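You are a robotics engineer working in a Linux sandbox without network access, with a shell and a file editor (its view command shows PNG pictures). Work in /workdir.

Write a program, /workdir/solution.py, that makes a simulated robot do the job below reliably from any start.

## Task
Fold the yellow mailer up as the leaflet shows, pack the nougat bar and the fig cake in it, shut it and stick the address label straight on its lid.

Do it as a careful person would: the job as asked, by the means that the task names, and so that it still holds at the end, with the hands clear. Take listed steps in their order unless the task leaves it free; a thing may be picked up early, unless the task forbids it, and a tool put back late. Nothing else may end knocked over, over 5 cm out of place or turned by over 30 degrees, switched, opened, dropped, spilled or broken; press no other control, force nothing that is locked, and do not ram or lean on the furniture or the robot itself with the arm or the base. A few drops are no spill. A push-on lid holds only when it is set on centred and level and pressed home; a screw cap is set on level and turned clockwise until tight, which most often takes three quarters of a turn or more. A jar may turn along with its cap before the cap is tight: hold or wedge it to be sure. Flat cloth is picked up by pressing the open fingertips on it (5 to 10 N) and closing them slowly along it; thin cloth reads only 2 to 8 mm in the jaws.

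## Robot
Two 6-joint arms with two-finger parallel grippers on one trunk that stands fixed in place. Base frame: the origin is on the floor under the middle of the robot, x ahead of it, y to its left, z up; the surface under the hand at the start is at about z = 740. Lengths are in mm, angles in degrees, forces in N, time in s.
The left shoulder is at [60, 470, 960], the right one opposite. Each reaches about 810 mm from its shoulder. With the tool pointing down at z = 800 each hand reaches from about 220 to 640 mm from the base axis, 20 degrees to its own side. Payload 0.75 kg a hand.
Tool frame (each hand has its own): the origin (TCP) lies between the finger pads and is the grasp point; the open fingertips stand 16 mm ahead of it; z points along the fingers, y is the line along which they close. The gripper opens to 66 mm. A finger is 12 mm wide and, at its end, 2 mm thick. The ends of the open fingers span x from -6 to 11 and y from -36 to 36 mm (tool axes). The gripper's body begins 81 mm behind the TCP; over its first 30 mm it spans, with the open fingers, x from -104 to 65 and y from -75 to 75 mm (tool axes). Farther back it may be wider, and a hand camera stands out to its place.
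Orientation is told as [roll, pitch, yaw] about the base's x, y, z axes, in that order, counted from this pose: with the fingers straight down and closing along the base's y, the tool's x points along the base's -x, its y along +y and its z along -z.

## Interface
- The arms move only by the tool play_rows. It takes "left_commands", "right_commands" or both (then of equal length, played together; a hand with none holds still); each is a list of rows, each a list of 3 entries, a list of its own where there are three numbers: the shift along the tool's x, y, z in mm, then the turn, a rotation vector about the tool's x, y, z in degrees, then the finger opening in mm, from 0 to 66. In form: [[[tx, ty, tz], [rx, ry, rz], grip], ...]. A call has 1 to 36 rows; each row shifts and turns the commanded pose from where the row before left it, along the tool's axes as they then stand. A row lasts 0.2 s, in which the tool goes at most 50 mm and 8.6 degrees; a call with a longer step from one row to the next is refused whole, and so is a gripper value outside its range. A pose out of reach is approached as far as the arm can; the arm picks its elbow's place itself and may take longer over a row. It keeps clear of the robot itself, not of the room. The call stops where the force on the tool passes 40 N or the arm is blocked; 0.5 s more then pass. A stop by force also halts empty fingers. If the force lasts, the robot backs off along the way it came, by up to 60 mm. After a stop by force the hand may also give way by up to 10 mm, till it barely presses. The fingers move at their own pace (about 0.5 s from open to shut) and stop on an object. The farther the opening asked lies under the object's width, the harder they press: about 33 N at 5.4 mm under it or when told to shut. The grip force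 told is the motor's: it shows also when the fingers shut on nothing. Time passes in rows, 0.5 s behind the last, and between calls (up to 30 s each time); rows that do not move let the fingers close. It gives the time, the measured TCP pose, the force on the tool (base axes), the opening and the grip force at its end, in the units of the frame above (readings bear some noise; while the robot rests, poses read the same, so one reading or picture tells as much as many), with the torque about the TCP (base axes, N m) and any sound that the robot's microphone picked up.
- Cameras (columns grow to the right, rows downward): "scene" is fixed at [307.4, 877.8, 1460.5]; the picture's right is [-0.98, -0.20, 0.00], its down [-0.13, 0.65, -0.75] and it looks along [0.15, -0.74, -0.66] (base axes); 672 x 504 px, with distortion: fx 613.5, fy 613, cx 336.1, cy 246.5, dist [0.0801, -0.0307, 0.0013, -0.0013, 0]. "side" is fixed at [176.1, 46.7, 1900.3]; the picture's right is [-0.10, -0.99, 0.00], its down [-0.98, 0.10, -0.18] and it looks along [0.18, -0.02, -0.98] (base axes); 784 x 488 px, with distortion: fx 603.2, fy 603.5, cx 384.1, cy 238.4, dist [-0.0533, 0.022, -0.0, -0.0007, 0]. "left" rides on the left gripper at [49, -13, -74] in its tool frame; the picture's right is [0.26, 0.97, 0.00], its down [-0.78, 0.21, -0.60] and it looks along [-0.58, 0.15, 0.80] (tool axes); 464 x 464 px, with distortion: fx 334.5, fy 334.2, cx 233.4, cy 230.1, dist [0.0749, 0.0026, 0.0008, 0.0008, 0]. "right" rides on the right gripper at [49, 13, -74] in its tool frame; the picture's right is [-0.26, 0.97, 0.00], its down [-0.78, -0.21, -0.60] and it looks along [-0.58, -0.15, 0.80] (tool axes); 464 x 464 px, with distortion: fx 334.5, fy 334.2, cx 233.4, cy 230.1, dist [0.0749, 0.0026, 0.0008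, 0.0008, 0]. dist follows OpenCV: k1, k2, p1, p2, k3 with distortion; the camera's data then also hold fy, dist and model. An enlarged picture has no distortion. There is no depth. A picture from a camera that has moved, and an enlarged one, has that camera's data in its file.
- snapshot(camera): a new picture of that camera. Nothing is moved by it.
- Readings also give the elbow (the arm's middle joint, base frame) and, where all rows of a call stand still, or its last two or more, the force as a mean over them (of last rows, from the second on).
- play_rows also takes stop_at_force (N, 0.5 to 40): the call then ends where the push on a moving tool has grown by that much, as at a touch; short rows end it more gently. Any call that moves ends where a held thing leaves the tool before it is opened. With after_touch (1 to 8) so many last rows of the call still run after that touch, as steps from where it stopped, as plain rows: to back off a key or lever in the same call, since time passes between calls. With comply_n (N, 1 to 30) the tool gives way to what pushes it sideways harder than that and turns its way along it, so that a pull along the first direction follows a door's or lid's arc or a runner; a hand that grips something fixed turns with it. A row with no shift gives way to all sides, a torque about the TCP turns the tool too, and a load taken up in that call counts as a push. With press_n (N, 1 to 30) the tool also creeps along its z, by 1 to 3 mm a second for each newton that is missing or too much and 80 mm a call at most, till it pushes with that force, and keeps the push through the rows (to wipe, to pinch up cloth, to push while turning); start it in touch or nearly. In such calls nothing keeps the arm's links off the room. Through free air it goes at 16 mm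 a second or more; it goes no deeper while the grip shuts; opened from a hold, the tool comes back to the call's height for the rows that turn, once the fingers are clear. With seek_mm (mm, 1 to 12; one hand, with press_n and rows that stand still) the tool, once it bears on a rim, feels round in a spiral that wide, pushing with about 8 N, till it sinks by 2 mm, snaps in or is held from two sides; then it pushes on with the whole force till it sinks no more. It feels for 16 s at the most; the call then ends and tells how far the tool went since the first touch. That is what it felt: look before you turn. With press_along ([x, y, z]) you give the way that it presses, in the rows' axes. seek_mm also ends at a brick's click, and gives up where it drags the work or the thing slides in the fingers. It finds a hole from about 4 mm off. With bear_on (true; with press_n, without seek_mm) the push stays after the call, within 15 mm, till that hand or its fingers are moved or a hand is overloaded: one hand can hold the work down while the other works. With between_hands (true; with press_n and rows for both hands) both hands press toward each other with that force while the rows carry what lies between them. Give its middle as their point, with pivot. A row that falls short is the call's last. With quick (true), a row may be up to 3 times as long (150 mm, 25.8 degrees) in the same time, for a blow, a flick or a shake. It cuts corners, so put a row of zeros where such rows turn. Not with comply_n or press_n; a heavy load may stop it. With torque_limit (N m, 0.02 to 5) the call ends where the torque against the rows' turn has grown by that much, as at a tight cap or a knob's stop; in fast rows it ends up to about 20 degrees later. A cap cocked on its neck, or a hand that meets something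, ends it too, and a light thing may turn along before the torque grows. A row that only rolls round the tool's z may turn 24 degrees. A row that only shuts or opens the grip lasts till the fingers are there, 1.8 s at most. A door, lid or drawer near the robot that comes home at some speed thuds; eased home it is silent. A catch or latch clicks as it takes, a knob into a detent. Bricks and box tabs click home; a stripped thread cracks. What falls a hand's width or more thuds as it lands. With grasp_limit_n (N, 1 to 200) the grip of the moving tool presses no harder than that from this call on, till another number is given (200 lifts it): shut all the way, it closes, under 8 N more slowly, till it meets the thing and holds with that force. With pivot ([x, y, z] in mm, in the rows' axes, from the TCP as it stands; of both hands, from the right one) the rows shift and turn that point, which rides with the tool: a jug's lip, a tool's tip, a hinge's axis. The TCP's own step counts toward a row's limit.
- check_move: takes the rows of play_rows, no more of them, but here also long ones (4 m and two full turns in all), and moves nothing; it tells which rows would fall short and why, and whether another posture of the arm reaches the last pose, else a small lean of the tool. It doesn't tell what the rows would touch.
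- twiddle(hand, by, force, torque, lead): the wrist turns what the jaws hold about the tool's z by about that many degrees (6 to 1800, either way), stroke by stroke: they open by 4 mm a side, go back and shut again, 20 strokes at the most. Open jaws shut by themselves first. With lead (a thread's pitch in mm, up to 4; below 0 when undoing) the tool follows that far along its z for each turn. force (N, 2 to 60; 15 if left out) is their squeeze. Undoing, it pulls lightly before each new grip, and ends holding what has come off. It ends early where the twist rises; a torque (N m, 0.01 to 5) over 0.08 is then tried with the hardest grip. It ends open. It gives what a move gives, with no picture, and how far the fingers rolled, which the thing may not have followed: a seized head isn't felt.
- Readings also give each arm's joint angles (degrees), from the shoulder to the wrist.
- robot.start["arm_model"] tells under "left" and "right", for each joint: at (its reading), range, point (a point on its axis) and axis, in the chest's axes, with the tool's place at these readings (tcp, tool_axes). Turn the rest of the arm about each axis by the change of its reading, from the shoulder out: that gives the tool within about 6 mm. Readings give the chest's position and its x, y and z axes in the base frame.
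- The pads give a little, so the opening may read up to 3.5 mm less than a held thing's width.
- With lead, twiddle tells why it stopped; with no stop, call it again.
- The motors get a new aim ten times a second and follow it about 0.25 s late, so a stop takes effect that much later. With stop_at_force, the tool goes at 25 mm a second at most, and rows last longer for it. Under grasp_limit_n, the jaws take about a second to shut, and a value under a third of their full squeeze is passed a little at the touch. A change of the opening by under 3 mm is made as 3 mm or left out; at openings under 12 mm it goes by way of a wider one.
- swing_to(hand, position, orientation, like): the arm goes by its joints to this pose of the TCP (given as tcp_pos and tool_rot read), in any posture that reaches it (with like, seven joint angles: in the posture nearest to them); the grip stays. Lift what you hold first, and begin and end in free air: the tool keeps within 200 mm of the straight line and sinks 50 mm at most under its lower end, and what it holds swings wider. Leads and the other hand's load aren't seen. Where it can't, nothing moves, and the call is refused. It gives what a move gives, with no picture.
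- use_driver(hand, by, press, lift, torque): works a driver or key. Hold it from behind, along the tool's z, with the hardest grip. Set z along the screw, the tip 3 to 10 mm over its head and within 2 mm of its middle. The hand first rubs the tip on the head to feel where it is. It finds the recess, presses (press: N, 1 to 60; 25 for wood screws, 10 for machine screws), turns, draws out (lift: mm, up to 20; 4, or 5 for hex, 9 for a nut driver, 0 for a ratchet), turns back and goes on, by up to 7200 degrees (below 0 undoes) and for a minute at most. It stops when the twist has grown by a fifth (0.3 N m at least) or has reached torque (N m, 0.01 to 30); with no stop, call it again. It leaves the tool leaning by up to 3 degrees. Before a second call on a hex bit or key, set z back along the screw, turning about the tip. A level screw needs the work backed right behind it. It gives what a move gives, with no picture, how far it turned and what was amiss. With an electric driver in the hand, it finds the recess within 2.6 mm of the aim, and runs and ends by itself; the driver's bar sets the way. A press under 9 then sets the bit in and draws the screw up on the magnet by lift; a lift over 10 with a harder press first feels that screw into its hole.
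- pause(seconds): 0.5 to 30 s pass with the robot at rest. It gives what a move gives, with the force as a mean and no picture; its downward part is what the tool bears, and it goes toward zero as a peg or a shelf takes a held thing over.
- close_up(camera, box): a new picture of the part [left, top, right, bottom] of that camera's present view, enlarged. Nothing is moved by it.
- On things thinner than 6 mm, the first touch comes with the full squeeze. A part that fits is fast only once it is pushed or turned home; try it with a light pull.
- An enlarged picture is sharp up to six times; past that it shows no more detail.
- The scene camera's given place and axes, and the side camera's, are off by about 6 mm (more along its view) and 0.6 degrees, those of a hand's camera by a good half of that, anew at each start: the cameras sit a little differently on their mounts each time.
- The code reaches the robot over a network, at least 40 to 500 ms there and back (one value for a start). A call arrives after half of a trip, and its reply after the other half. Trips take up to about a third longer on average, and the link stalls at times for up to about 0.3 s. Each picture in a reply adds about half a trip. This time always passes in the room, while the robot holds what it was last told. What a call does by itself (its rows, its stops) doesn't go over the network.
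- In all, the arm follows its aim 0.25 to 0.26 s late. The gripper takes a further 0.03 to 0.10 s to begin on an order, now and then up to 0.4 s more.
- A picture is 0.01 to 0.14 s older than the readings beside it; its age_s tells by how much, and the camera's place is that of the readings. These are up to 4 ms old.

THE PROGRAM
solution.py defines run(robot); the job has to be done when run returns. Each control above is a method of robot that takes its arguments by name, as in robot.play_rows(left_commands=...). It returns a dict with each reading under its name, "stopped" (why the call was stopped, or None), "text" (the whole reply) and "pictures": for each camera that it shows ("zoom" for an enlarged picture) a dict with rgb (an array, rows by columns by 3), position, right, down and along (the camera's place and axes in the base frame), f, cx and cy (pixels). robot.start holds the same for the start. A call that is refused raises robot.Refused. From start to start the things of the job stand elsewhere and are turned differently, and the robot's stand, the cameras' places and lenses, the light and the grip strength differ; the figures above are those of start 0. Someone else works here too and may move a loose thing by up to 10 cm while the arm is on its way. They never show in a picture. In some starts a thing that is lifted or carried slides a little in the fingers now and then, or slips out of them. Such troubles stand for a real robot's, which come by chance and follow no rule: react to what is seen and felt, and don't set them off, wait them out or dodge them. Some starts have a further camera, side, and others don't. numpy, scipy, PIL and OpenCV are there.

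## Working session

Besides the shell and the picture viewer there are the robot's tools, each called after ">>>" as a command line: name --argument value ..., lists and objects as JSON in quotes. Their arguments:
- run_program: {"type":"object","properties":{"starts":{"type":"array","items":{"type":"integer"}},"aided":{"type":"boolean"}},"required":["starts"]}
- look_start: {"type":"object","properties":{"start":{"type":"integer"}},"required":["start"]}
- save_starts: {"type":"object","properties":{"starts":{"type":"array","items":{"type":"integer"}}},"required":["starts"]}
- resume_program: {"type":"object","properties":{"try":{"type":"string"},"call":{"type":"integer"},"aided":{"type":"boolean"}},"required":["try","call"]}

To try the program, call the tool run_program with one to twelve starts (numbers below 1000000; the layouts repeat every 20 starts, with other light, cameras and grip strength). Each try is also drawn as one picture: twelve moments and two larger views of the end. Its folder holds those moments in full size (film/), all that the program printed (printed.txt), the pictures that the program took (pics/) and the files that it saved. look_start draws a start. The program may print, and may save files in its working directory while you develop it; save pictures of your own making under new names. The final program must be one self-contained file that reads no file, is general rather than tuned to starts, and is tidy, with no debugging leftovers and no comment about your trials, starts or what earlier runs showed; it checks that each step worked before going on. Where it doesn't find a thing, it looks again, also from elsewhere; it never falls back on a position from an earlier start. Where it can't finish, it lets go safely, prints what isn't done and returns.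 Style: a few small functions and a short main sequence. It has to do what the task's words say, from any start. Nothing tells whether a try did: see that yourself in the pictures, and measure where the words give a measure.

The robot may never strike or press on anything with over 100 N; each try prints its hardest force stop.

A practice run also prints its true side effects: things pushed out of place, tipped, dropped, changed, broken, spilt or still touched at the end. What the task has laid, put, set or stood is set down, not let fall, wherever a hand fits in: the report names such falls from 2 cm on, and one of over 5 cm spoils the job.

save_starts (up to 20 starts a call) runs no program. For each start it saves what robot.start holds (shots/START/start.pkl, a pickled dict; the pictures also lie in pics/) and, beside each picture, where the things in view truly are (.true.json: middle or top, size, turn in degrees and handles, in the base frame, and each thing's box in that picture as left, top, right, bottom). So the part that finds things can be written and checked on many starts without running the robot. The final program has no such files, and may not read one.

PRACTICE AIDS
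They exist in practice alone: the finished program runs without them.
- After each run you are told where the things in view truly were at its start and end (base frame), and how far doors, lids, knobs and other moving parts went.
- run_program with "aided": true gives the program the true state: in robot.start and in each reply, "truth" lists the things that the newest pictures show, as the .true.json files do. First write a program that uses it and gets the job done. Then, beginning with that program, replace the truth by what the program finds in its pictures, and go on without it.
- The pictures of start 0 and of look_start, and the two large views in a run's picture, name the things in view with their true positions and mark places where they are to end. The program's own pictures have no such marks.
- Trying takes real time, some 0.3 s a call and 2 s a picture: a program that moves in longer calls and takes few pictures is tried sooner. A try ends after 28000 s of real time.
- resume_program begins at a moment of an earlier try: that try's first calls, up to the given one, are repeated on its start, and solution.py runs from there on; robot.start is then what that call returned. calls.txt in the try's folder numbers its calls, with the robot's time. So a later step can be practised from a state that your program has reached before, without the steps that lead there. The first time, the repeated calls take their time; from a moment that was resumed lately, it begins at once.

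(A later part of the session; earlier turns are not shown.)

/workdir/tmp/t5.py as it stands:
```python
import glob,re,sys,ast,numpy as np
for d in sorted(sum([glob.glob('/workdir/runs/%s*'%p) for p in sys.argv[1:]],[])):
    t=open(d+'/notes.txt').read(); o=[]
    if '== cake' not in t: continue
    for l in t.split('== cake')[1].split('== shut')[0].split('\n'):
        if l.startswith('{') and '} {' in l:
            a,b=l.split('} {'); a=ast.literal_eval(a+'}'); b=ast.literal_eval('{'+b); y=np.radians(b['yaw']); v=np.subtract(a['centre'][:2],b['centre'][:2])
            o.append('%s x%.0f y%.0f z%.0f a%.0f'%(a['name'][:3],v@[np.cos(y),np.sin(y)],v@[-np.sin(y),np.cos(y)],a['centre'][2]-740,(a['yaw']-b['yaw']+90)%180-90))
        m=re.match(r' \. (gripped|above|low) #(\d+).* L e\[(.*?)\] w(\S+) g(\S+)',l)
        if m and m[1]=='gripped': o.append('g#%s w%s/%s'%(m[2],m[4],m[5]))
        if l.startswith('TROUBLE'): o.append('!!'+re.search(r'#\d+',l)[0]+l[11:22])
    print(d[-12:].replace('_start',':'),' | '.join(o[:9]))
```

```bash
cd /workdir && cp -r src src_088 && cat n.sh && python3 tmp/t5.py 088 2>&1 | tail -40; W=220 ./n.sh 088_start230 cake label | tail -60
```

```text
#!/bin/bash
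# n.sh RUNPREFIX [FROM [TO]] : notes between two step marks
for d in $(ls -d /workdir/runs/$1*); do echo "--- $(basename $d)"
awk -v a="== ${2:-place} #" -v b="== ${3:-zzz} #" 'index($0,a)==1{p=1} p{print} index($0,b)==1{p=0}' $d/notes.txt | grep -v "${SKIP:-zzzz}" | sed 's/  */ /g; s/\[ /[/g; s/ t [0-9.]* wall/ wall/' | cut -c1-${W:-170}; done
088:200 g#411 w49.4/3 | g#450 w44.5/4 | !!#455 nougat bar | g#479 w44.6/3
088:202 g#431 w49.1/3 | g#460 w44.3/4
088:205 g#344 w49.2/3 | g#373 w44.1/6
088:206 g#381 w49.5/4 | g#412 w44.2/6
088:208 g#357 w49.1/5 | g#391 w44.6/3
088:210 g#404 w48.9/6 | g#440 w44.5/4
088:211 g#384 w49.2/4 | g#415 w44.4/4
088:216 g#372 w49.2/4 | g#410 w43.9/6
088:217 g#400 w49.2/3 | g#434 w46.3/3 | !!#438 nougat bar | g#467 w44.4/4
088:219 g#377 w49.0/3 | g#409 w44.2/5
088:230 g#422 w49.1/3 | g#460 w44.1/4
088:231 g#387 w49.6/3 | g#419 w44.4/5
--- 088_start230
== cake #405 wall 2073 pic 181 rows 1784 cpu 86
spot fig cake #407 scsi 0.67 [482 409 758 6] e[-5 2 0 1]
spot fig cake #409 le 1.00 [483 406 758 5] e[-4 -1 0 0]
spot fig cake #413 le 0.95 [483 406 758 5] e[-4 -1 0 0]
 . around #421 front=89 back=90 wiL=94 L e[0 0 1] w65.9 g0 
 . gripped #422 front=89 back=90 wiL=94 L e[1 0 2] w49.1 g3 
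look packing #430 scsileri 0.76 [399 92 0 -90] e[-4 3 0] front=89 back=90 wiL=94 wiR=94
 . above #433 front=89 back=90 wiL=94 L e[0 0 -3] w49.5 g3 
 . low #436 front=89 back=90 L e[-1 0 -3] w49.5 g3 
 . let go #437 front=89 back=90 L e[-2 1 -2] w63.6 g0 
look packed #443 scsileri 0.92 [399 92 0 -90] e[-5 2 1] front=89 back=91 wiL=94 wiR=93
wrapper 303 314 [429.0, 92.0, 752.0]
== nougat #443 wall 2211 pic 199 rows 1898 cpu 91
spot nougat bar #445 scsi 0.91 [455 309 757 -13] e[-5 -1 0 0]
spot nougat bar #447 le 1.00 [456 310 757 -13] e[-4 0 0 0]
spot nougat bar #451 le 0.86 [456 310 757 -13] e[-4 0 0 0]
 . around #459 front=89 back=90 wiL=94 L e[-1 0 0] w65.9 g0 
 . gripped #460 front=89 back=90 wiL=94 L e[-2 0 1] w44.1 g4 
look packing #467 scsiri 0.88 [399 92 0 -90] e[-5 2 1] front=88 back=90 wiL=94 wiR=94
 . above #470 front=89 back=90 L e[1 -1 -2] w44.1 g5 
 . low #473 front=89 back=89 L e[1 0 -2] w44.1 g5 
 . let go #474 front=89 back=88 L e[0 0 -1] w50.3 g0 
look packed #480 scsileri 0.94 [401 92 0 -90] e[-4 2 0] front=89 back=90 wiL=93 wiR=94
wrapper 358 359 [382.0, 95.0, 751.0]
== shut #480 wall 2401 pic 220 rows 2060 cpu 97
look pin #485 scsileri 0.92 [401 91 1 -90] e[-4 1 0] front=89 back=90 wiL=94 wiR=93
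 . pinned #490 front=89 back=89 wiR=94 R e[0 0 0] w46.4 g0 
 . pinched tuck #495 front=89 back=89 wiL=94 wiR=94 L e[0 -1 1] w2.0 g23 R e[0 0 1] w46.4 g0 
 . creased #496 front=89 lid=2 tuck=96 wiL=94 wiR=94 L e[-1 -2 -1] w2.7 g23 R e[0 1 0] w46.4 g0 
look tuck #504 scsileri 0.91 [403 90 1 -91] e[-4 1 0] front=89 back=90 tuck=49 wiL=94 wiR=95
 . lid 0 48 #507 front=89 back=90 lid=2 tuck=50 wiL=94 wiR=94 L e[2 -2 -2] w44.9 g0 R e[0 1 0] w46.4 g0 
 . lid 4 56 #508 front=89 back=90 lid=6 tuck=53 wiL=94 wiR=94 L e[2 0 0] w44.9 g0 R e[0 1 0] w46.4 g0 
 . lid 9 63 #509 front=89 back=91 lid=9 tuck=61 wiL=94 wiR=94 L e[2 0 0] w44.9 g0 R e[0 1 0] w46.4 g0 
 . lid 13 70 #510 front=89 back=91 lid=13 tuck=69 wiL=94 wiR=94 L e[1 0 0] w44.9 g0 R e[0 1 0] w46.4 g0 
 . lid 18 78 #511 front=89 back=91 lid=18 tuck=76 wiL=94 wiR=94 L e[1 1 0] w44.9 g0 R e[0 1 0] w46.4 g0 
 . lid 22 83 #512 front=89 back=91 lid=23 tuck=80 wiL=94 wiR=94 L e[1 1 1] w44.9 g0 R e[0 1 0] w46.4 g0 
 . lid 27 88 #513 front=89 back=91 lid=29 tuck=82 wiL=94 wiR=94 L e[-1 1 1] w45.2 g1 R e[0 1 0] w46.4 g0 
 . lid 32 93 #514 front=89 lid=33 tuck=87 wiL=94 wiR=94 L e[-1 1 2] w45.2 g1 R e[0 1 0] w46.4 g0 
 . lid 37 98 #515 front=89 lid=37 tuck=92 wiL=94 wiR=94 L e[0 1 4] w45.6 g1 R e[0 1 0] w46.4 g0 
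 . lid 42 103 #516 front=89 lid=46 tuck=103 wiL=94 wiR=94 L e[-1 1 -5] w45.6 g1 R e[0 1 0] w46.4 g0 
 . lid 46 105 #517 front=89 lid=48 tuck=106 wiL=94 wiR=94 L e[1 1 -2] w45.6 g2 R e[0 1 0] w46.4 g0 
 . lid 50 107 #518 front=89 lid=50 tuck=106 wiL=94 wiR=94 L e[0 0 1] w45.6 g1 R e[0 1 0] w46.4 g0 
 . lid 55 110 #519 front=89 lid=55 tuck=107 wiL=94 wiR=94 L e[-1 0 0] w45.6 g1 R e[0 1 0] w46.4 g0 
 . lid 59 110 #520 front=89 lid=59 tuck=108 wiL=94 wiR=94 L e[-1 0 0] w45.6 g1 R e[0 1 0] w46.4 g0 
 . lid 64 110 #521 front=89 lid=63 tuck=109 wiL=94 wiR=94 L e[-1 -1 1] w45.6 g1 R e[0 1 0] w46.4 g0 
 . lid 68 108 #522 front=89 lid=65 tuck=108 wiL=94 wiR=94 L e[0 0 4] w45.6 g2 R e[0 1 0] w46.4 g0 
 . lid 72 106 #523 front=89 lid=70 tuck=108 wiL=94 wiR=94 L e[1 0 0] w48.0 g3 R e[0 1 0] w46.4 g0 
look opened #532 scsileri 0.91 [403 91 0 -91] e[-4 2 0] front=89 back=92 lid=77 tuck=94(100) wiL=94? wiR=94
 . shut #533 front=89 lid=92 tuck=88 wiL=94 wiR=94 L e[2 2 -1] w65.9 g0 
look shut #539 scsileri 0.91 [401 92 0 -90] e[-4 2 0] front=89 back=92 lid=86(91) tuck=88 wiL=94? wiR=94?
== label #539 wall 2719 pic 246 rows 2334 cpu 110
```

View /workdir/runs/088_start230/film.png

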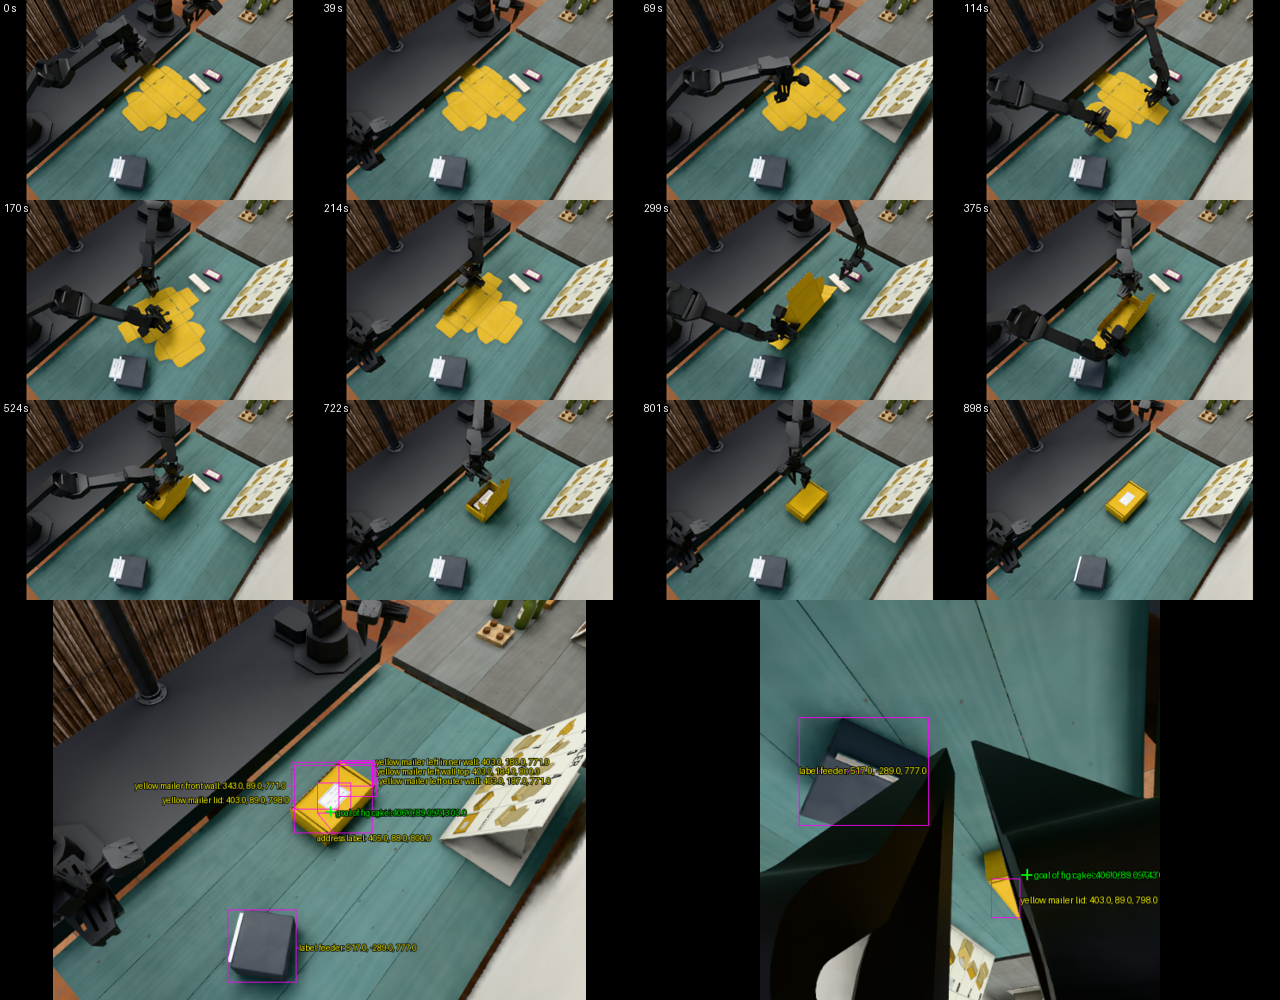

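```bash
cd /workdir && SKIP="\. lid [0-9] \|\. lid [1-3][0-9] " W=150 ./n.sh 088_start216 shut label | head -70; W=170 ./n.sh 088_start202 place front | head -30;  W=150 ./n.sh 088_start200 nougat shut | head -14; W=150 ./n.sh 088_start217 nougat shut | head -14
```

```text
--- 088_start216
== shut #428 wall 2329 pic 272 rows 1951 cpu 88
 route right 21 margin 2 [47. 3.]
look pin #433 scsileri 0.85 [400 90 1 -91] e[-2 0 0] front=89 back=89 wiL=95 wiR=91(94)
 . pinned #438 front=89 back=89 wiR=94 R e[-1 -1 0] w46.4 g0 
 . pinched tuck #444 front=89 back=89 lid=-2 wiL=94 wiR=94 L e[0 -1 3] w1.8 g33 R e[-1 0 0] w46.4 g0 
 . creased #445 front=89 lid=5 tuck=94 wiL=95 wiR=94 L e[-3 -3 -1] w2.5 g33 R e[-1 0 0] w46.4 g0 
look tuck #453 scsileri 0.82 [405 91 1 -93] e[-2 2 0] front=89 back=89 tuck=48 wiL=94 wiR=92
 . lid 42 103 #465 front=89 lid=42 tuck=104 wiL=94 wiR=94 L e[-1 0 -3] w45.3 g1 R e[-1 0 -1] w46.4 g0 
 . lid 46 105 #466 front=89 lid=46 tuck=108 wiL=94 wiR=94 L e[-1 0 -2] w42.8 g1 R e[-1 0 -1] w46.4 g0 
 . lid 50 107 #467 front=89 lid=49 tuck=111 wiL=94 wiR=94 L e[0 0 0] w42.8 g2 R e[-1 0 -1] w46.4 g0 
 . lid 55 110 #468 front=89 lid=53 tuck=113 wiL=94 wiR=94 L e[0 0 1] w42.8 g2 R e[-1 0 -1] w46.4 g0 
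 . lid 59 110 #469 front=89 lid=58 tuck=112 wiL=94 wiR=94 L e[0 -1 0] w46.0 g1 R e[-1 0 -1] w46.4 g0 
 . lid 64 110 #470 front=89 lid=62 tuck=112 wiL=94 wiR=94 L e[0 -1 1] w46.0 g1 R e[-1 0 -1] w46.4 g0 
 . lid 68 108 #471 front=89 lid=64 tuck=110 wiL=94 wiR=94 L e[0 -1 1] w46.0 g2 R e[-1 0 -1] w46.4 g0 
 . lid 72 106 #472 front=89 lid=67 tuck=109 wiL=94 wiR=94 L e[0 -1 3] w46.2 g2 R e[-1 0 -1] w46.4 g0 
 route right 21 margin 20 [2. 47.]
look opened #481 scsileri 0.88 [405 91 0 -93] e[-2 2 0] front=89 back=92 lid=72 tuck=73 wiL=95? wiR=92?
TROUBLE the tuck flap went down outside the front wall #481 front=89 lid=71 tuck=73 wiL=94 wiR=94
look again #492 scsileri 0.90 [404 91 0 -93] e[-3 2 0] front=89 back=92 lid=42 tuck=66 wiL=94 wiR=93?
 route right 21 margin 2 [47. 5.]
look pin #497 scsileri 0.86 [405 91 1 -93] e[-2 2 0] front=89 back=92 lid=42 tuck=67 wiL=94 wiR=92?
 . pinned #502 front=89 back=91 lid=43 tuck=64 wiL=94 wiR=94 R e[-1 0 0] w46.4 g0 
 . pinched tuck #505 lid=42 tuck=67 wiL=94 wiR=94 L e[2 -1 -1] w1.8 g33 R e[0 0 0] w46.4 g0 
 . creased #506 front=89 lid=20 tuck=86 wiL=91 wiR=94 L e[-8 -4 -5] w2.2 g33 R e[0 0 0] w46.4 g0 
look tuck #514 scsileri 0.89 [411 89 1 -96] e[-3 2 1] front=89 back=90 lid=29 tuck=52 wiL=93 wiR=92
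 . lid 42 103 #523 front=89 lid=46 tuck=98 wiL=91 wiR=94 L e[1 1 1] w43.6 g1 R e[-1 1 0] w46.4 g0 
 . lid 46 105 #524 front=89 lid=50 tuck=104 wiL=91 wiR=94 L e[1 1 0] w43.8 g1 R e[-1 1 0] w46.4 g0 
 . lid 50 107 #525 front=89 lid=54 tuck=107 wiL=91 wiR=94 L e[1 1 1] w43.8 g1 R e[-1 1 0] w46.4 g0 
 . lid 55 110 #526 front=89 lid=58 tuck=110 wiL=91 wiR=94 L e[1 0 1] w43.6 g1 R e[-1 1 0] w46.4 g0 
 . lid 59 110 #527 front=89 lid=63 tuck=110 wiL=91 wiR=94 L e[0 0 0] w43.6 g1 R e[-1 1 0] w46.4 g0 
 . lid 64 110 #528 front=89 lid=67 tuck=107 wiL=91 wiR=94 L e[0 0 1] w47.1 g2 R e[-1 1 0] w46.4 g0 
 . lid 68 108 #529 front=89 lid=70 tuck=106 wiL=91 wiR=94 L e[0 -1 2] w47.1 g2 R e[-1 1 0] w46.4 g0 
 . lid 72 106 #530 front=89 lid=72 tuck=103 wiL=91 wiR=94 L e[0 0 4] w46.9 g1 R e[-1 1 0] w46.4 g0 
 route right 21 margin 17 [5. 47.]
look opened #539 scsileri 0.89 [411 89 0 -96] e[-3 2 1] front=89 back=92 lid=72 tuck=70 wiL=94? wiR=92?
TROUBLE the tuck flap went down outside the front wall #539 front=89 lid=72 tuck=69 wiL=91 wiR=94
look again #550 scsileri 0.90 [410 89 0 -96] e[-3 1 0] front=89 back=92 lid=43 tuck=66 wiL=92 wiR=93
look pin #555 scsileri 0.85 [412 89 2 -96] e[-1 1 0] front=89 back=92 lid=42 tuck=66 wiL=92 wiR=93?
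 . pinned #558 front=89 back=91 lid=43 tuck=64 wiL=91 wiR=94 R e[0 0 -1] w46.4 g0 
 . pinched tuck #564 lid=41 tuck=68 wiL=94 wiR=94 L e[0 0 0] w1.9 g32 R e[0 0 -1] w46.4 g0 
 . creased #565 front=89 lid=15 tuck=90 wiL=92 wiR=94 L e[-5 -3 -4] w2.2 g33 R e[0 0 -1] w46.4 g0 
look tuck #573 scsileri 0.86 [415 87 1 -99] e[-3 2 0] front=89 back=90 lid=26 tuck=52 wiL=92 wiR=93
 . lid 42 103 #583 front=89 lid=46 tuck=97 wiL=92 wiR=94 L e[1 1 2] w43.6 g1 R e[-1 0 -1] w46.4 g0 
 . lid 46 105 #584 front=89 lid=50 tuck=102 wiL=92 wiR=94 L e[2 1 4] w43.6 g1 R e[-1 0 -1] w46.4 g0 
 . lid 50 107 #585 front=89 lid=54 tuck=104 wiL=92 wiR=94 L e[1 1 4] w43.6 g1 R e[-1 0 -1] w46.4 g0 
 . lid 55 110 #586 front=89 lid=59 tuck=108 wiL=92 wiR=94 L e[0 0 3] w43.8 g1 R e[-1 0 -1] w46.4 g0 
 . lid 59 110 #587 front=89 lid=63 tuck=108 wiL=92 wiR=94 L e[1 0 2] w47.2 g1 R e[-1 0 -1] w46.4 g0 
 . lid 64 110 #588 front=89 lid=67 tuck=108 wiL=92 wiR=94 L e[0 -1 2] w47.2 g1 R e[-1 0 -1] w46.4 g0 
 . lid 68 108 #589 front=89 lid=70 tuck=107 wiL=92 wiR=94 L e[1 -1 2] w47.2 g1 R e[-1 0 -1] w46.4 g0 
 . lid 72 106 #590 front=89 lid=72 tuck=106 wiL=92 wiR=94 L e[1 -2 4] w47.1 g1 R e[-1 0 -1] w46.4 g0 
look opened #599 scsileri 0.89 [415 86 0 -99] e[-3 1 0] front=89 back=92 lid=71 tuck=102 wiL=92? wiR=93?
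 . shut #600 front=89 lid=92 tuck=88 wiL=92 wiR=94 L e[-1 3 -1] w66.0 g0 
look shut #606 scsileri 0.92 [413 89 0 -99] e[-2 1 0] front=88 back=90 lid=85(91) tuck=101(88)? wiL=92? wiR=93?
== label #606 wall 3419 pic 377 rows 2887 cpu 127
--- 088_start202
== place #58 wall 273 pic 62 rows 167 cpu 32
plan [444.4 15.7 91.5] [455. 10. 260.] 18
spots ((190, 0), (-60, 175)) [445. 30. 140.]
 . down #61 L e[0 0 2] w0.0 g25 R e[0 1 3] w0.0 g24 
 . dragged #63 L e[0 4 -2] w0.0 g26 R e[-8 6 0] w0.0 g23 
look dragged #68 scsileri 0.92 [508 51 0 124] e[-4 4 1] 
plan [466.3 22.8 123.7] [455. 10. 260.] 15
spots ((120, -85), (60, 175)) [465. 30. 170.]
 . down #71 L e[3 0 2] w0.0 g25 R e[0 1 3] w0.0 g23 
 . dragged #72 L e[2 3 1] w0.0 g25 R e[-4 0 0] w0.0 g24 
look dragged #77 scsileri 0.88 [485 74 0 162] e[-4 3 1] 
plan [469.4 26.3 161.5] [455. 10. 260.] 11
spots ((120, -85), (65, 90)) [465. 20. 210.]
 . down #80 L e[2 1 1] w0.0 g25 R e[-1 1 3] w0.0 g23 
TEXT []
 . restated left #82 L e[0 0 0] w1.0 g4 R e[-11 8 1] w0.0 g23 None
 . restated right #83 L e[0 1 0] w0.8 g3 R e[0 0 0] w0.0 g24 None
TROUBLE stopped in row 35 (left hand): the force on the tool passed its limit at 45 N (the readings are from after the stop); the commanded pose is now the measured one #
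look again #98 scsileri 0.92 [466 68 0 -172] e[-3 3 0] 
plan [472.4 18. -172.3] [455. 10. -100.] 8
spots ((-120, -85), (120, 85)) [455. 10. -130.]
 . down #101 L e[0 -1 1] w0.0 g26 R e[0 2 3] w0.0 g26 
 . dragged #102 L e[5 4 1] w0.0 g26 R e[-4 1 0] w0.0 g26 
look dragged #107 scsileri 0.90 [419 49 0 -136] e[-3 2 0] 
plan [453.7 13.6 -135.8] [455. 10. -100.] 5
spots ((-190, 0), (128, 0)) [455. 10. -100.]
 . down #110 L e[0 1 1] w0.0 g25 R e[1 1 3] w0.0 g26 
 . dragged #111 L e[3 3 1] w0.0 g26 R e[-6 2 0] w0.0 g26 
look dragged #115 scsiri 0.92 [408 26 0 -107] e[-2 3 0] 
--- 088_start200
== nougat #432 wall 2171 pic 211 rows 1848 cpu 92
spot nougat bar #434 scsi 0.93 [541 316 757 -72] e[0 -2 0 -1]
spot nougat bar #436 le 1.00 [542 318 757 -72] e[1 0 0 -1]
spot nougat bar #440 le 0.90 [542 318 757 -72] e[1 0 0 -1]
 . around #449 back=89 wiL=92 L e[-1 0 1] w65.9 g0 
 . gripped #450 back=89 wiL=92 L e[0 -1 3] w44.5 g4 
 . restated left #453 back=89 wiL=92 L e[240 221 17] w0.0 g19 None
 . restated right #454 back=89 wiL=92 L e[240 221 18] w0.0 g19 None
TROUBLE the nougat bar is not in the fingers #455 front=90 wiL=92 wiR=92
look again #466 scsileri 0.88 [396 92 0 -90] e[-1 1 0] front=89 back=90 wiL=90 wiR=92
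look packed #470 scsileri 0.88 [396 92 0 -90] e[-1 1 0] front=89 back=90 wiL=90 wiR=92
wrapper 0 278 [542.0, 320.0, 748.0]
spot nougat bar #472 scsi 0.95 [542 318 757 -72] e[0 -2 0 0]
--- 088_start217
== nougat #421 wall 2145 pic 209 rows 1824 cpu 89
spot nougat bar #423 scsi 0.80 [230 466 757 7] e[-6 -5 0 0]
spot nougat bar #425 le 1.00 [239 469 757 7] e[3 -2 0 0]
spot nougat bar #429 le 0.81 [233 467 757 7] e[-3 -4 0 0]
 . around #433 front=90 back=90 wiL=92 L e[1 0 0] w66.0 g0 
 . gripped #434 front=90 back=90 wiL=92 L e[0 0 -1] w46.3 g3 
 . restated left #436 front=90 back=90 wiL=92 L e[8 0 -22] w0.0 g1 None
 . restated right #437 front=90 back=90 wiL=92 L e[8 0 -22] w0.0 g1 None
TROUBLE the nougat bar is not in the fingers #438 front=90 back=90 wiL=92
look again #449 scsileri 0.90 [399 93 0 -90] e[-3 -1 0] front=89 back=90 wiL=92 wiR=92
look packed #453 scsileri 0.90 [398 93 0 -90] e[-4 -1 0] front=89 back=90 wiL=92 wiR=92
wrapper 0 344 [242.0, 470.0, 748.0]
spot nougat bar #455 scsi 0.97 [237 465 757 0] e[-5 -5 0 1]
```

```bash
cd /workdir && cat src/k_lid.py src/y_recover.py src/z_main.py final.py
```

```text
def fold_wing(end):
    """Pushes a wing of the lid round with one finger and squeezes it flat with the other behind the lid.

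    The mailer gives way to the push; the readings of the hand that holds it tell how far.
    """
    bench=end.bench; arm=end.near; R=Ry(68)@axes(-EZ,x=EX); lid=end['lid']; in_hand=inv(end.far.at())@bench.mailer.pose
    def aim(angle,force=0):
        end['wing']=max(angle,0); end['lid']=lid+np.interp(angle,[0,25,90],[0,6,0]); by=lambda *values:np.interp(angle,[0,40,90,135],values)
        point=apply(end.panel('lid'),[87,158,CARD/2])+Rz(-angle)@[by(34,33,31,30),by(6,4,3,1.5),0]; width=np.clip(64-point[1],8,66) if angle>30 else 20
        return end.aim(finger(point,R,width,-EY),width,Rz(-angle)@EY*-force*by(0,1,1,.5))
    start=aim(-20); arm.travel(Aim(shift(0,0,40)@start.pose@shift(0,0,-50),start.grip)); arm.go(start,aim(-4),step=15)
    for angle in range(8,173,12):
        arm.go(aim(angle,6)); arm.trim(); held=end.far.at()@in_hand; bench.mailer.pose=on_table(*held[:2,3],yaw_of(held))
        tr(bench,'wing %d'%angle,held[:2,3],round(yaw_of(held)),TRUTH.get('yellow mailer',{}).get('yaw'))
        if angle>100 and apart(arm.at(),arm.aim())[0]>11: raise Trouble(f'the {end.hand} wing is caught')
    arm.bias=np.zeros(6); arm.set_grip(0); tr(bench,'wing flat')
    arm.go(*[aim(angle) for angle in range(164,70,-8)]); end['wing']=95; arm.back_off(50); bench.look('wing',or_else=[end.named(wing=20)],spare=arm)
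    if end['wing']<84: raise Trouble(f'the {end.hand} wing does not stay folded')
def leave_side(end):
    arm=end.near
    if arm.hold: let_go(arm,24); arm.go(end.aim(shift(90,-30,30)@end.local(arm.aim())))
    arm.park()
def check_pin(arm):
    """Makes sure that a hand still bears on the side wall; if not, it will aim farther in the next time."""
    if arm.at()[2,3]<arm.aim()[2,3]-9: arm.bench.pin_at-=2; raise Trouble(f'the {arm.hand} hand slipped off the side wall')
def pin_down(end):
    """This hand holds the mailer down with the flanks of its open fingers on the wall's top, clear of the lid."""
    def at(x,height,force=0): return end.aim(tip([x,-14,height+5],Ry(75)@axes(-EZ,x=EX)),46,-force*EZ)
    arm=end.near; arm.travel(at(150,90),wait=1); end.bench.look('pin',by=arm); x=end.bench.pin_at
    arm.go(at(x+4,76),at(x,68)); arm.settle(); arm.go(at(x,62),at(x,62,15),step=4,wait=1); tr(end.bench,'pinned'); check_pin(arm)
def crease_tuck(end):
    """Bends the tuck flap over, with the lid wide open."""
    bench=end.bench; arm=end.near; take(end,'tuck',pinch(71,255,172,-1))
    carry(bench,press=0,turn=6,wait=1,tuck=104,lid=0); tr(bench,'creased'); carry(bench,press=0,turn=6,tuck=62)
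    let_go(arm,16,90); end['tuck']=52; bench.look('tuck',or_else=[{'tuck':20},{'lid':25}]); check_pin(end.far)
    if end['tuck']<38: raise Trouble('the tuck flap does not stay folded')
def on_lid(end,angle,force):
    """The aim with a fingertip pressing on the lid at an angle."""
    end['lid']=angle; return end.aim(finger(apply(end.panel('lid'),[0,196,-1]),Rx(20)@Ry(15)@axes(-EZ,x=EX),66,EY),66,-force*EZ)
def tuck_in(end):
    """Brings the lid down with a finger on each side of the tuck's crease, so that the tuck goes in behind the front wall."""
    bench=end.bench; arm=end.near
    def straddle(key):
        end['lid'],end['tuck'],radius,tilt,standoff,force,slack=key; lid=end.panel('lid')
        point=apply(end.panel('tuck'),[0,232.5+radius,-1-standoff]); width=(apply(lid,-EZ)-point)@lid[:3,2]/(Rx(tilt)@EY@lid[:3,2])
        width=np.clip(width+slack,1.8*slack,66)
        return end.aim(finger(point,Rx(tilt)@Ry(15)@axes(-EZ,x=EX),width,-EY),width,-force*lid[:3,1])
    keys=[(end['lid'],end['tuck'],33,5,15,0,25),(end['lid'],end['tuck'],33,5,0,0,20),(18,78,33,5,0,4,10),(42,103,33,5,0,5,0),(55,110,33,14,0,5,0),(64,110,32,20,0,5,0),(72,106,30,24,0,5,0)]
    keys=[(max(key[0],min(end['lid'],55)),max(key[1],end['tuck']),*key[2:]) for key in keys]
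    start=straddle(keys[0]); arm.travel(end.aim(shift(150,0,30)@end.local(start.pose),start.grip)); arm.go(Aim(shift(0,0,25)@start.pose),start)
    for key in between(keys,[5,9,9,9,30,9,8]):
        arm.go(straddle(key)); arm.trim(); tr(bench,'lid %d %d'%tuple(key[:2]))
        if key[0]<52 and arm.at()[2,3]>arm.aim()[2,3]+15: bench.pin_at+=2.5; raise Trouble('the lid is caught on the way down')
    arm.bias=np.zeros(6); arm.go(on_lid(end,72,4),wait=1); end['tuck']=102
    end.far.unload(); end.far.rise(12); end.far.back_off(50); end.far.park(); bench.look('opened',or_else=[{'tuck':55}])
    if end['tuck']<75: raise Trouble('the tuck flap went down outside the front wall')
def shut_lid(end):
    """Creases the tuck flap, leads it in and presses the lid home."""
    bench=end.bench; arm=end.near
    if end['lid']<66 or end['tuck']<85: pin_down(end.other()); crease_tuck(end); tuck_in(end)
    else: arm.travel(Aim(shift(0,0,40)@on_lid(end,70,0).pose,66))
    arm.go(*[on_lid(end,angle,8) for angle in range(75,91,3)],on_lid(end,90,15),wait=1); tr(bench,'shut'); arm.rise(70); end['tuck']=90
    arm.park(); bench.look('shut',or_else=[{'lid':72,'tuck':102},{'lid':55,'tuck':60},{'lid':30,'tuck':60}])
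    if end['lid']<78: raise Trouble('the lid does not stay shut')
def try_to(move,*arguments):
    with suppress(Trouble): move(*arguments)
def withdraw(arm):
    """A hand puts back what it carries, lets go and gets out of the way."""
    arm.hold=None
    if not arm.idle(): try_to(arm.give_in)
    if arm.picked_at is not None and arm.squeeze()>1.5 and arm.width()>10:
        with suppress(Trouble): arm.travel(Aim(shift(0,0,50)@arm.picked_at)); arm.go(Aim(arm.picked_at),step=8)
    arm.picked_at=None
    with suppress(Trouble): arm.set_grip(min(arm.width()+16,66),grasp_limit_n=200)
    if not arm.idle(): try_to(arm.back_off,45); try_to(arm.rise,45); try_to(arm.park); arm.park()
def set_down(bench,before):
    """Clears the hands away, except those that still hold the mailer: they set it down where it was before."""
    holders=[arm for arm in bench.arms.values() if arm.hold and arm.hold.panel!='tuck' and arm.width()>.8]
    loose=[arm for arm in bench.arms.values() if arm not in holders]
    if loose: try_to(bench.go,{arm:Aim(arm.aim()) for arm in loose})
    for arm in loose: withdraw(arm)
    if holders:
        bench.mailer.pose=holders[0].aim()@inv(holders[0].hold.pose())@bench.mailer.pose
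        angles={name:max(before.angles[name],45) for name in (arm.hold.end.name(arm.hold.panel) for arm in holders)}
        carry(bench,before.pose,**angles); carry(bench,press=12,wait=1)
def start_over(bench,before,holds):
    """Gets back to how things stood before a step, as far as the creases let it."""
    set_down(bench,before)
    for arm in bench.arms.values():
        if arm.hold and arm.hold not in holds: withdraw(arm)
    if before is None: return
    mailer=bench.mailer; bent={name:angle-before.angles[name] for name,angle in mailer.angles.items() if abs(angle-before.angles[name])>8}
    for name in bent: mailer.doubt[name]=14
    if not any(arm.hold for arm in bench.arms.values()): mailer.pose=on_table(*mailer.pose[:2,3],yaw_of(mailer.pose))
    bench.look('again',or_else=[{name:before.angles[name]+share*bend for name,bend in bent.items()} for share in (0,.35,.7)])
    for hold in holds:
        if not hold.end.near.hold:
            take(hold.end,hold.panel,hold.grasp); carry(bench,before.pose,**{hold.end.name(hold.panel):before.angles[hold.end.name(hold.panel)]})
            carry(bench,press=12,wait=1); bench.look('held again')
def attempt(bench,name,step,*arguments):
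    """Does a step, again if need be. Tells whether it worked; if not, the hands have let go."""
    holds=[arm.hold for arm in bench.arms.values() if arm.hold]; before=bench.mailer and Mailer(bench.mailer.pose,bench.mailer.angles)
    for tried in range(6):
        try:
            bench.tries=tried
            if tried: start_over(bench,before,holds)
            step(*arguments); return True
        except (Trouble,bench.robot.Refused) as trouble: print(f'{name}: {trouble}'); note('TROUBLE',trouble,'#%d'%CALLS[0],true_angles())
    with suppress(Trouble,bench.robot.Refused): set_down(bench,before)
    for arm in bench.arms.values():
        with suppress(Trouble,bench.robot.Refused): withdraw(arm)
    return False
def survey(bench):
    """Gets the arms out of the cameras' way and finds the flat blank."""
    for arm in bench.arms.values(): arm.swing_to_rest()
    bench.find_blank()
def fold_ears(end,farthest):
    """Folds both ears of an end, farther each time till they stay."""
    for wall in ('front','back'):
        for extra in (0,8,14):
            if end[wall+' ear']<72: fold_ear(end,wall,min(farthest+extra,172))
        if end[wall+' ear']<65: raise Trouble(f'the {end.hand} {wall} ear does not stay folded')
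def steps(bench):
    left,right=End(bench,'left'),End(bench,'right')
    return [('survey',survey,bench),('calibrate left',bench.calibrate,left.near),('calibrate right',bench.calibrate,right.near),('feeder',map_feeder,bench),('place',place_blank,bench),
        ('front',raise_front,left),('crease',crease_front,left),('back',raise_back,right),
        ('left ears',fold_ears,left,146),('left side',fold_side,left),('left top',press_top,left),('left hold',take_side,left),('slide',slide_to,bench,385,100),
        ('right ears',fold_ears,right,165),('right side',fold_side,right),('right top',press_top,right),('centre',slide_to,bench,395,90),
        ('right wing',fold_wing,right),('right hold',take_side,right),('firm',slide_to,bench,395,90),('left wing',fold_wing,left),('leave',leave_side,right),
        ('cake',pack,bench,CAKE,10,25.5,23,24),('nougat',pack,bench,NOUGAT,8,-21.5,26,-8),('shut',shut_lid,left),('label',stick_label,bench)]
"""Builds the finished program from src/: python3 final.py [OUT]"""
import ast,glob,io,re,sys,textwrap,tokenize,functools
WIDTH=120
TITLES=dict(a='Geometry',b="The mailer's model",c='Vision',d='Kinematics and calibration',e='Moving the arms',f='The bench',g='Placing the flat blank',
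    h='Holding the mailer',i='Front and back wall',j='Ears and side walls',k='Wings, tuck and lid',l='The foods',m='The label',y='Recovery',z='The job')
STEP_NAMES={'survey':'find the mailer','calibrate left':'calibrate the left arm','calibrate right':'calibrate the right arm','feeder':'find the label',
 'place':'place the blank','front':'raise the front wall','crease':'crease the front wall','back':'raise the back wall','left ears':'fold the left ears',
 'left side':'roll the left wall','left top':'press the left wall home','left hold':'take the left wall','slide':'make room on the right','right ears':'fold the right ears',
 'right side':'roll the right wall','right top':'press the right wall home','centre':'straighten the mailer','right wing':'fold the right wing','right hold':'take the right wall',
 'firm':'straighten the mailer','left wing':'fold the left wing','leave':'let go of the mailer','cake':'pack the fig cake','nougat':'pack the nougat bar','shut':'shut the lid','label':'stick the label on'}
RUN='''
def run(robot):
    bench=Bench(robot); job=steps(bench)
    for done,step in enumerate(job):
        if not attempt(bench,*step):
            print('Not done:',', '.join(name for name,*_ in job[done:])); return
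    print('The mailer is packed, shut and labelled.')
'''
class Strip(ast.NodeTransformer):
    def visit_Expr(s,n):
        if isinstance(n.value,ast.Call) and getattr(n.value.func,'id','') in ('note','tr','checked'): return None
        return s.generic_visit(n)
    def visit_Call(s,n):
        s.generic_visit(n)
        if (getattr(n.func,'attr','')=='look' or getattr(n.func,'id','')=='move') and n.args and not isinstance(n.args[0],ast.Starred): n.args=n.args[1:]
        return n
    def visit_FunctionDef(s,n):
        s.generic_visit(n); names=[a.arg for a in n.args.args]
        if 'tag' in names:
            i=names.index('tag'); k=i-(len(names)-len(n.args.defaults)); del n.args.args[i]
            if k>=0: del n.args.defaults[k]
        if n.name=='steps':
            for t in n.body[-1].value.elts: t.elts[0].value=STEP_NAMES[t.elts[0].value]
        return n
    def visit_Assign(s,n):
        s.generic_visit(n)
        if isinstance(n.value,ast.Lambda) and isinstance(n.targets[0],ast.Name):
            return ast.copy_location(ast.FunctionDef(n.targets[0].id,n.value.args,[ast.copy_location(ast.Return(n.value.body),n)],[],type_params=[]),n)
        return n
def pieces(text):
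    """Tokens with the space before them; an f-string is one token."""
    out=[]; end=0; depth=0
    for t in tokenize.generate_tokens(io.StringIO(text).readline):
        if t.type==tokenize.FSTRING_START:
            depth+=1
            if depth==1: first=t.start[1]
        elif t.type==tokenize.FSTRING_END:
            depth-=1
            if depth==0: out.append((text[end:first],text[first:t.end[1]])); end=t.end[1]
        elif depth==0 and t.string.strip(): out.append((text[end:t.start[1]],t.string)); end=t.end[1]
    return out
BEFORE={'for':0,'if':4,'else':4,'or':5,'and':6,'|':9,'&':9,'+':10,'-':10,'@':16,'*':14,'/':14,'>':12,'<':12}
def layout(text,indent,extra=0):
    T=pieces(text); header=text.endswith(':')
    @functools.cache
    def best(i,col,stack,line_indent):
        """Least cost and text for the tokens from i on."""
        if i==len(T): return 0,''
        space,t=T[i]; options=[]; prev=T[i-1][1] if i else ''
        def put(lead,at,stack,line_indent,cost):
            end=at+len(t)
            if end>WIDTH: return
            if t in '([{' and len(t)==1: stack+=((end,line_indent),)
            elif t in ')]}' and len(t)==1: stack=stack[:-1]
            c,s=best(i+1,end,stack,line_indent); options.append((cost+c,lead+t+s))
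        put(space,col+len(space),stack,line_indent,0)
        if stack and t not in (')',']','}',','):
            depth=len(stack); at,outer=stack[-1]
            if prev in ('(','[','{') and depth==1:
                at=outer+(8 if header else 4); put('\n'+' '*at,at,stack[:-1]+((at,outer),),at,42)
            else:
                kind=(0 if space else None) if prev==',' else BEFORE.get(t) if space and i+1<len(T) and T[i+1][0] else None
                if kind is not None: put('\n'+' '*at,at,stack,at,20+kind+14*(depth-1)+max(at-60,0)*.6+max(70-col,0)*.06)
        return min(options,default=(1e9,''))
    cost,s=best(0,indent,(),indent); return cost+extra,' '*indent+s
def bare(n):
    s=ast.unparse(n); return s[1:-1] if isinstance(n,ast.Tuple) and len(n.elts)>1 or isinstance(n,ast.NamedExpr) else s
def line(head,value,tail,indent):
    s=head+(bare(value) if value else '')+tail
    if indent+len(s)<=WIDTH: return ' '*indent+s
    if isinstance(value,(ast.List,ast.Dict)) and len(s)>200 or head.startswith('CALIBRATION_VIEWS'):
        items=[ast.unparse(k)+': '+ast.unparse(v) for k,v in zip(value.keys,value.values)] if isinstance(value,ast.Dict) else [ast.unparse(e) for e in value.elts]
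        a,b=ast.unparse(value)[0],ast.unparse(value)[-1]
        return '\n'.join([' '*indent+head+a]+[layout(x+',',indent+4)[1] for x in items]+[' '*indent+b+tail])
    options=[layout(s,indent)]+([layout(head+'('+bare(value)+')'+tail,indent,3)] if value else [])
    cost,s2=min(options); assert cost<1e8,s
    return s2
def doc(text,indent):
    first,*rest=[' '.join(p.split()) for p in text.strip().split('\n\n')]; pad=' '*indent
    if not rest and indent+len(first)+6<=WIDTH: return [f'{pad}"""{first}"""']
    out=textwrap.wrap('"""'+first,WIDTH,initial_indent=pad,subsequent_indent=pad)
    for p in rest: out+=['']+textwrap.wrap(p,WIDTH,initial_indent=pad,subsequent_indent=pad)
    return out+[pad+'"""']
def block(body,indent,source,keyword='if'):
    out=[]; last=None
    for n in body:
        is_def=isinstance(n,(ast.FunctionDef,ast.ClassDef)); after_def=isinstance(last,(ast.FunctionDef,ast.ClassDef))
        if last is not None and (is_def or after_def): out+=['']*(1 if indent else 2)
        elif last is not None and not indent and isinstance(last,(ast.Import,ast.ImportFrom,ast.Expr)) and (not isinstance(n,(ast.Import,ast.ImportFrom)) or isinstance(last,ast.Expr) or ast.unparse(n)=='import cv2'): out+=['']
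        if not indent and source[n.lineno-2].startswith('#: '): out+=['']*(last is not None and not after_def)+['# '+source[n.lineno-2][3:]]
        inner=lambda b:block(b,indent+4,source)
        if isinstance(n,ast.Expr) and isinstance(n.value,ast.Constant): out+=doc(n.value.value,indent)
        elif isinstance(n,ast.FunctionDef): out+=[line(f'def {n.name}({ast.unparse(n.args)}):',None,'',indent)]+inner(n.body)
        elif isinstance(n,ast.ClassDef): out+=[' '*indent+f'class {n.name}'+('(%s)'%ast.unparse(n.bases[0]) if n.bases else '')+':']+inner(n.body)
        elif isinstance(n,(ast.If,ast.While,ast.For)):
            head={ast.If:keyword+' ',ast.While:'while '}.get(type(n)) or f'for {bare(n.target)} in '
            out+=[line(head,n.iter if isinstance(n,ast.For) else n.test,':',indent) if not (isinstance(n,ast.For) and isinstance(n.iter,ast.Tuple)) else line(head+ast.unparse(n.iter),None,':',indent)]+inner(n.body)
            if isinstance(n,ast.If) and len(n.orelse)==1 and isinstance(n.orelse[0],ast.If): out+=block(n.orelse,indent,source,'elif')
            elif n.orelse: out+=[' '*indent+'else:']+inner(n.orelse)
        elif isinstance(n,ast.With): out+=[line('with '+ast.unparse(n.items[0])+':',None,'',indent)]+inner(n.body)
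        elif isinstance(n,ast.Try):
            out+=[' '*indent+'try:']+inner(n.body)
            for h in n.handlers: out+=[' '*indent+f'except {ast.unparse(h.type)} as {h.name}:']+inner(h.body)
        elif isinstance(n,ast.Return): out+=[line('return ' if n.value else 'return',n.value,'',indent)]
        elif isinstance(n,ast.Assign): out+=[line(''.join(bare(t)+' = ' for t in n.targets),n.value,'',indent)]
        elif isinstance(n,ast.AugAssign): out+=[line(ast.unparse(n)[:-len(ast.unparse(n.value))],n.value,'',indent)]
        else: out+=[line(ast.unparse(n),None,'',indent)]
        if not indent and '  #: ' in source[n.lineno-1]: out[-1]+='  # '+source[n.lineno-1].split('  #: ')[1]
        last=n
    return out
parts=[]; trees=[]
for f in sorted(glob.glob('/workdir/src/*.py')):
    key=f.split('/')[-1][0]; s=open(f).read()+(RUN if key=='z' else ''); tree=Strip().visit(ast.parse(s)); trees+=tree.body; body=tree.body
    if key=='a': k=[getattr(n,'name','') for n in body].index('unit'); parts.append('\n'.join(block(body[:k],0,s.split('\n')))); body=body[k:]
    parts.append('# '+(' '+TITLES[key]+' ').center(WIDTH-2,'-')+'\n\n'+'\n'.join(block(body,0,s.split('\n'))))
text='\n\n\n'.join(parts)+'\n'
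def plain(body):
    m=ast.parse(ast.unparse(ast.fix_missing_locations(ast.Module(body,[]))))
    for n in ast.walk(m):
        if isinstance(n,ast.Expr) and isinstance(n.value,ast.Constant): n.value.value=''
    return ast.dump(m)
assert plain(ast.parse(text).body)==plain(trees)
open(sys.argv[1] if sys.argv[1:] else '/workdir/solution.py','w').write(text); print(text.count('\n'),'lines',len(text),'chars; longest',max(map(len,text.split('\n'))))
```

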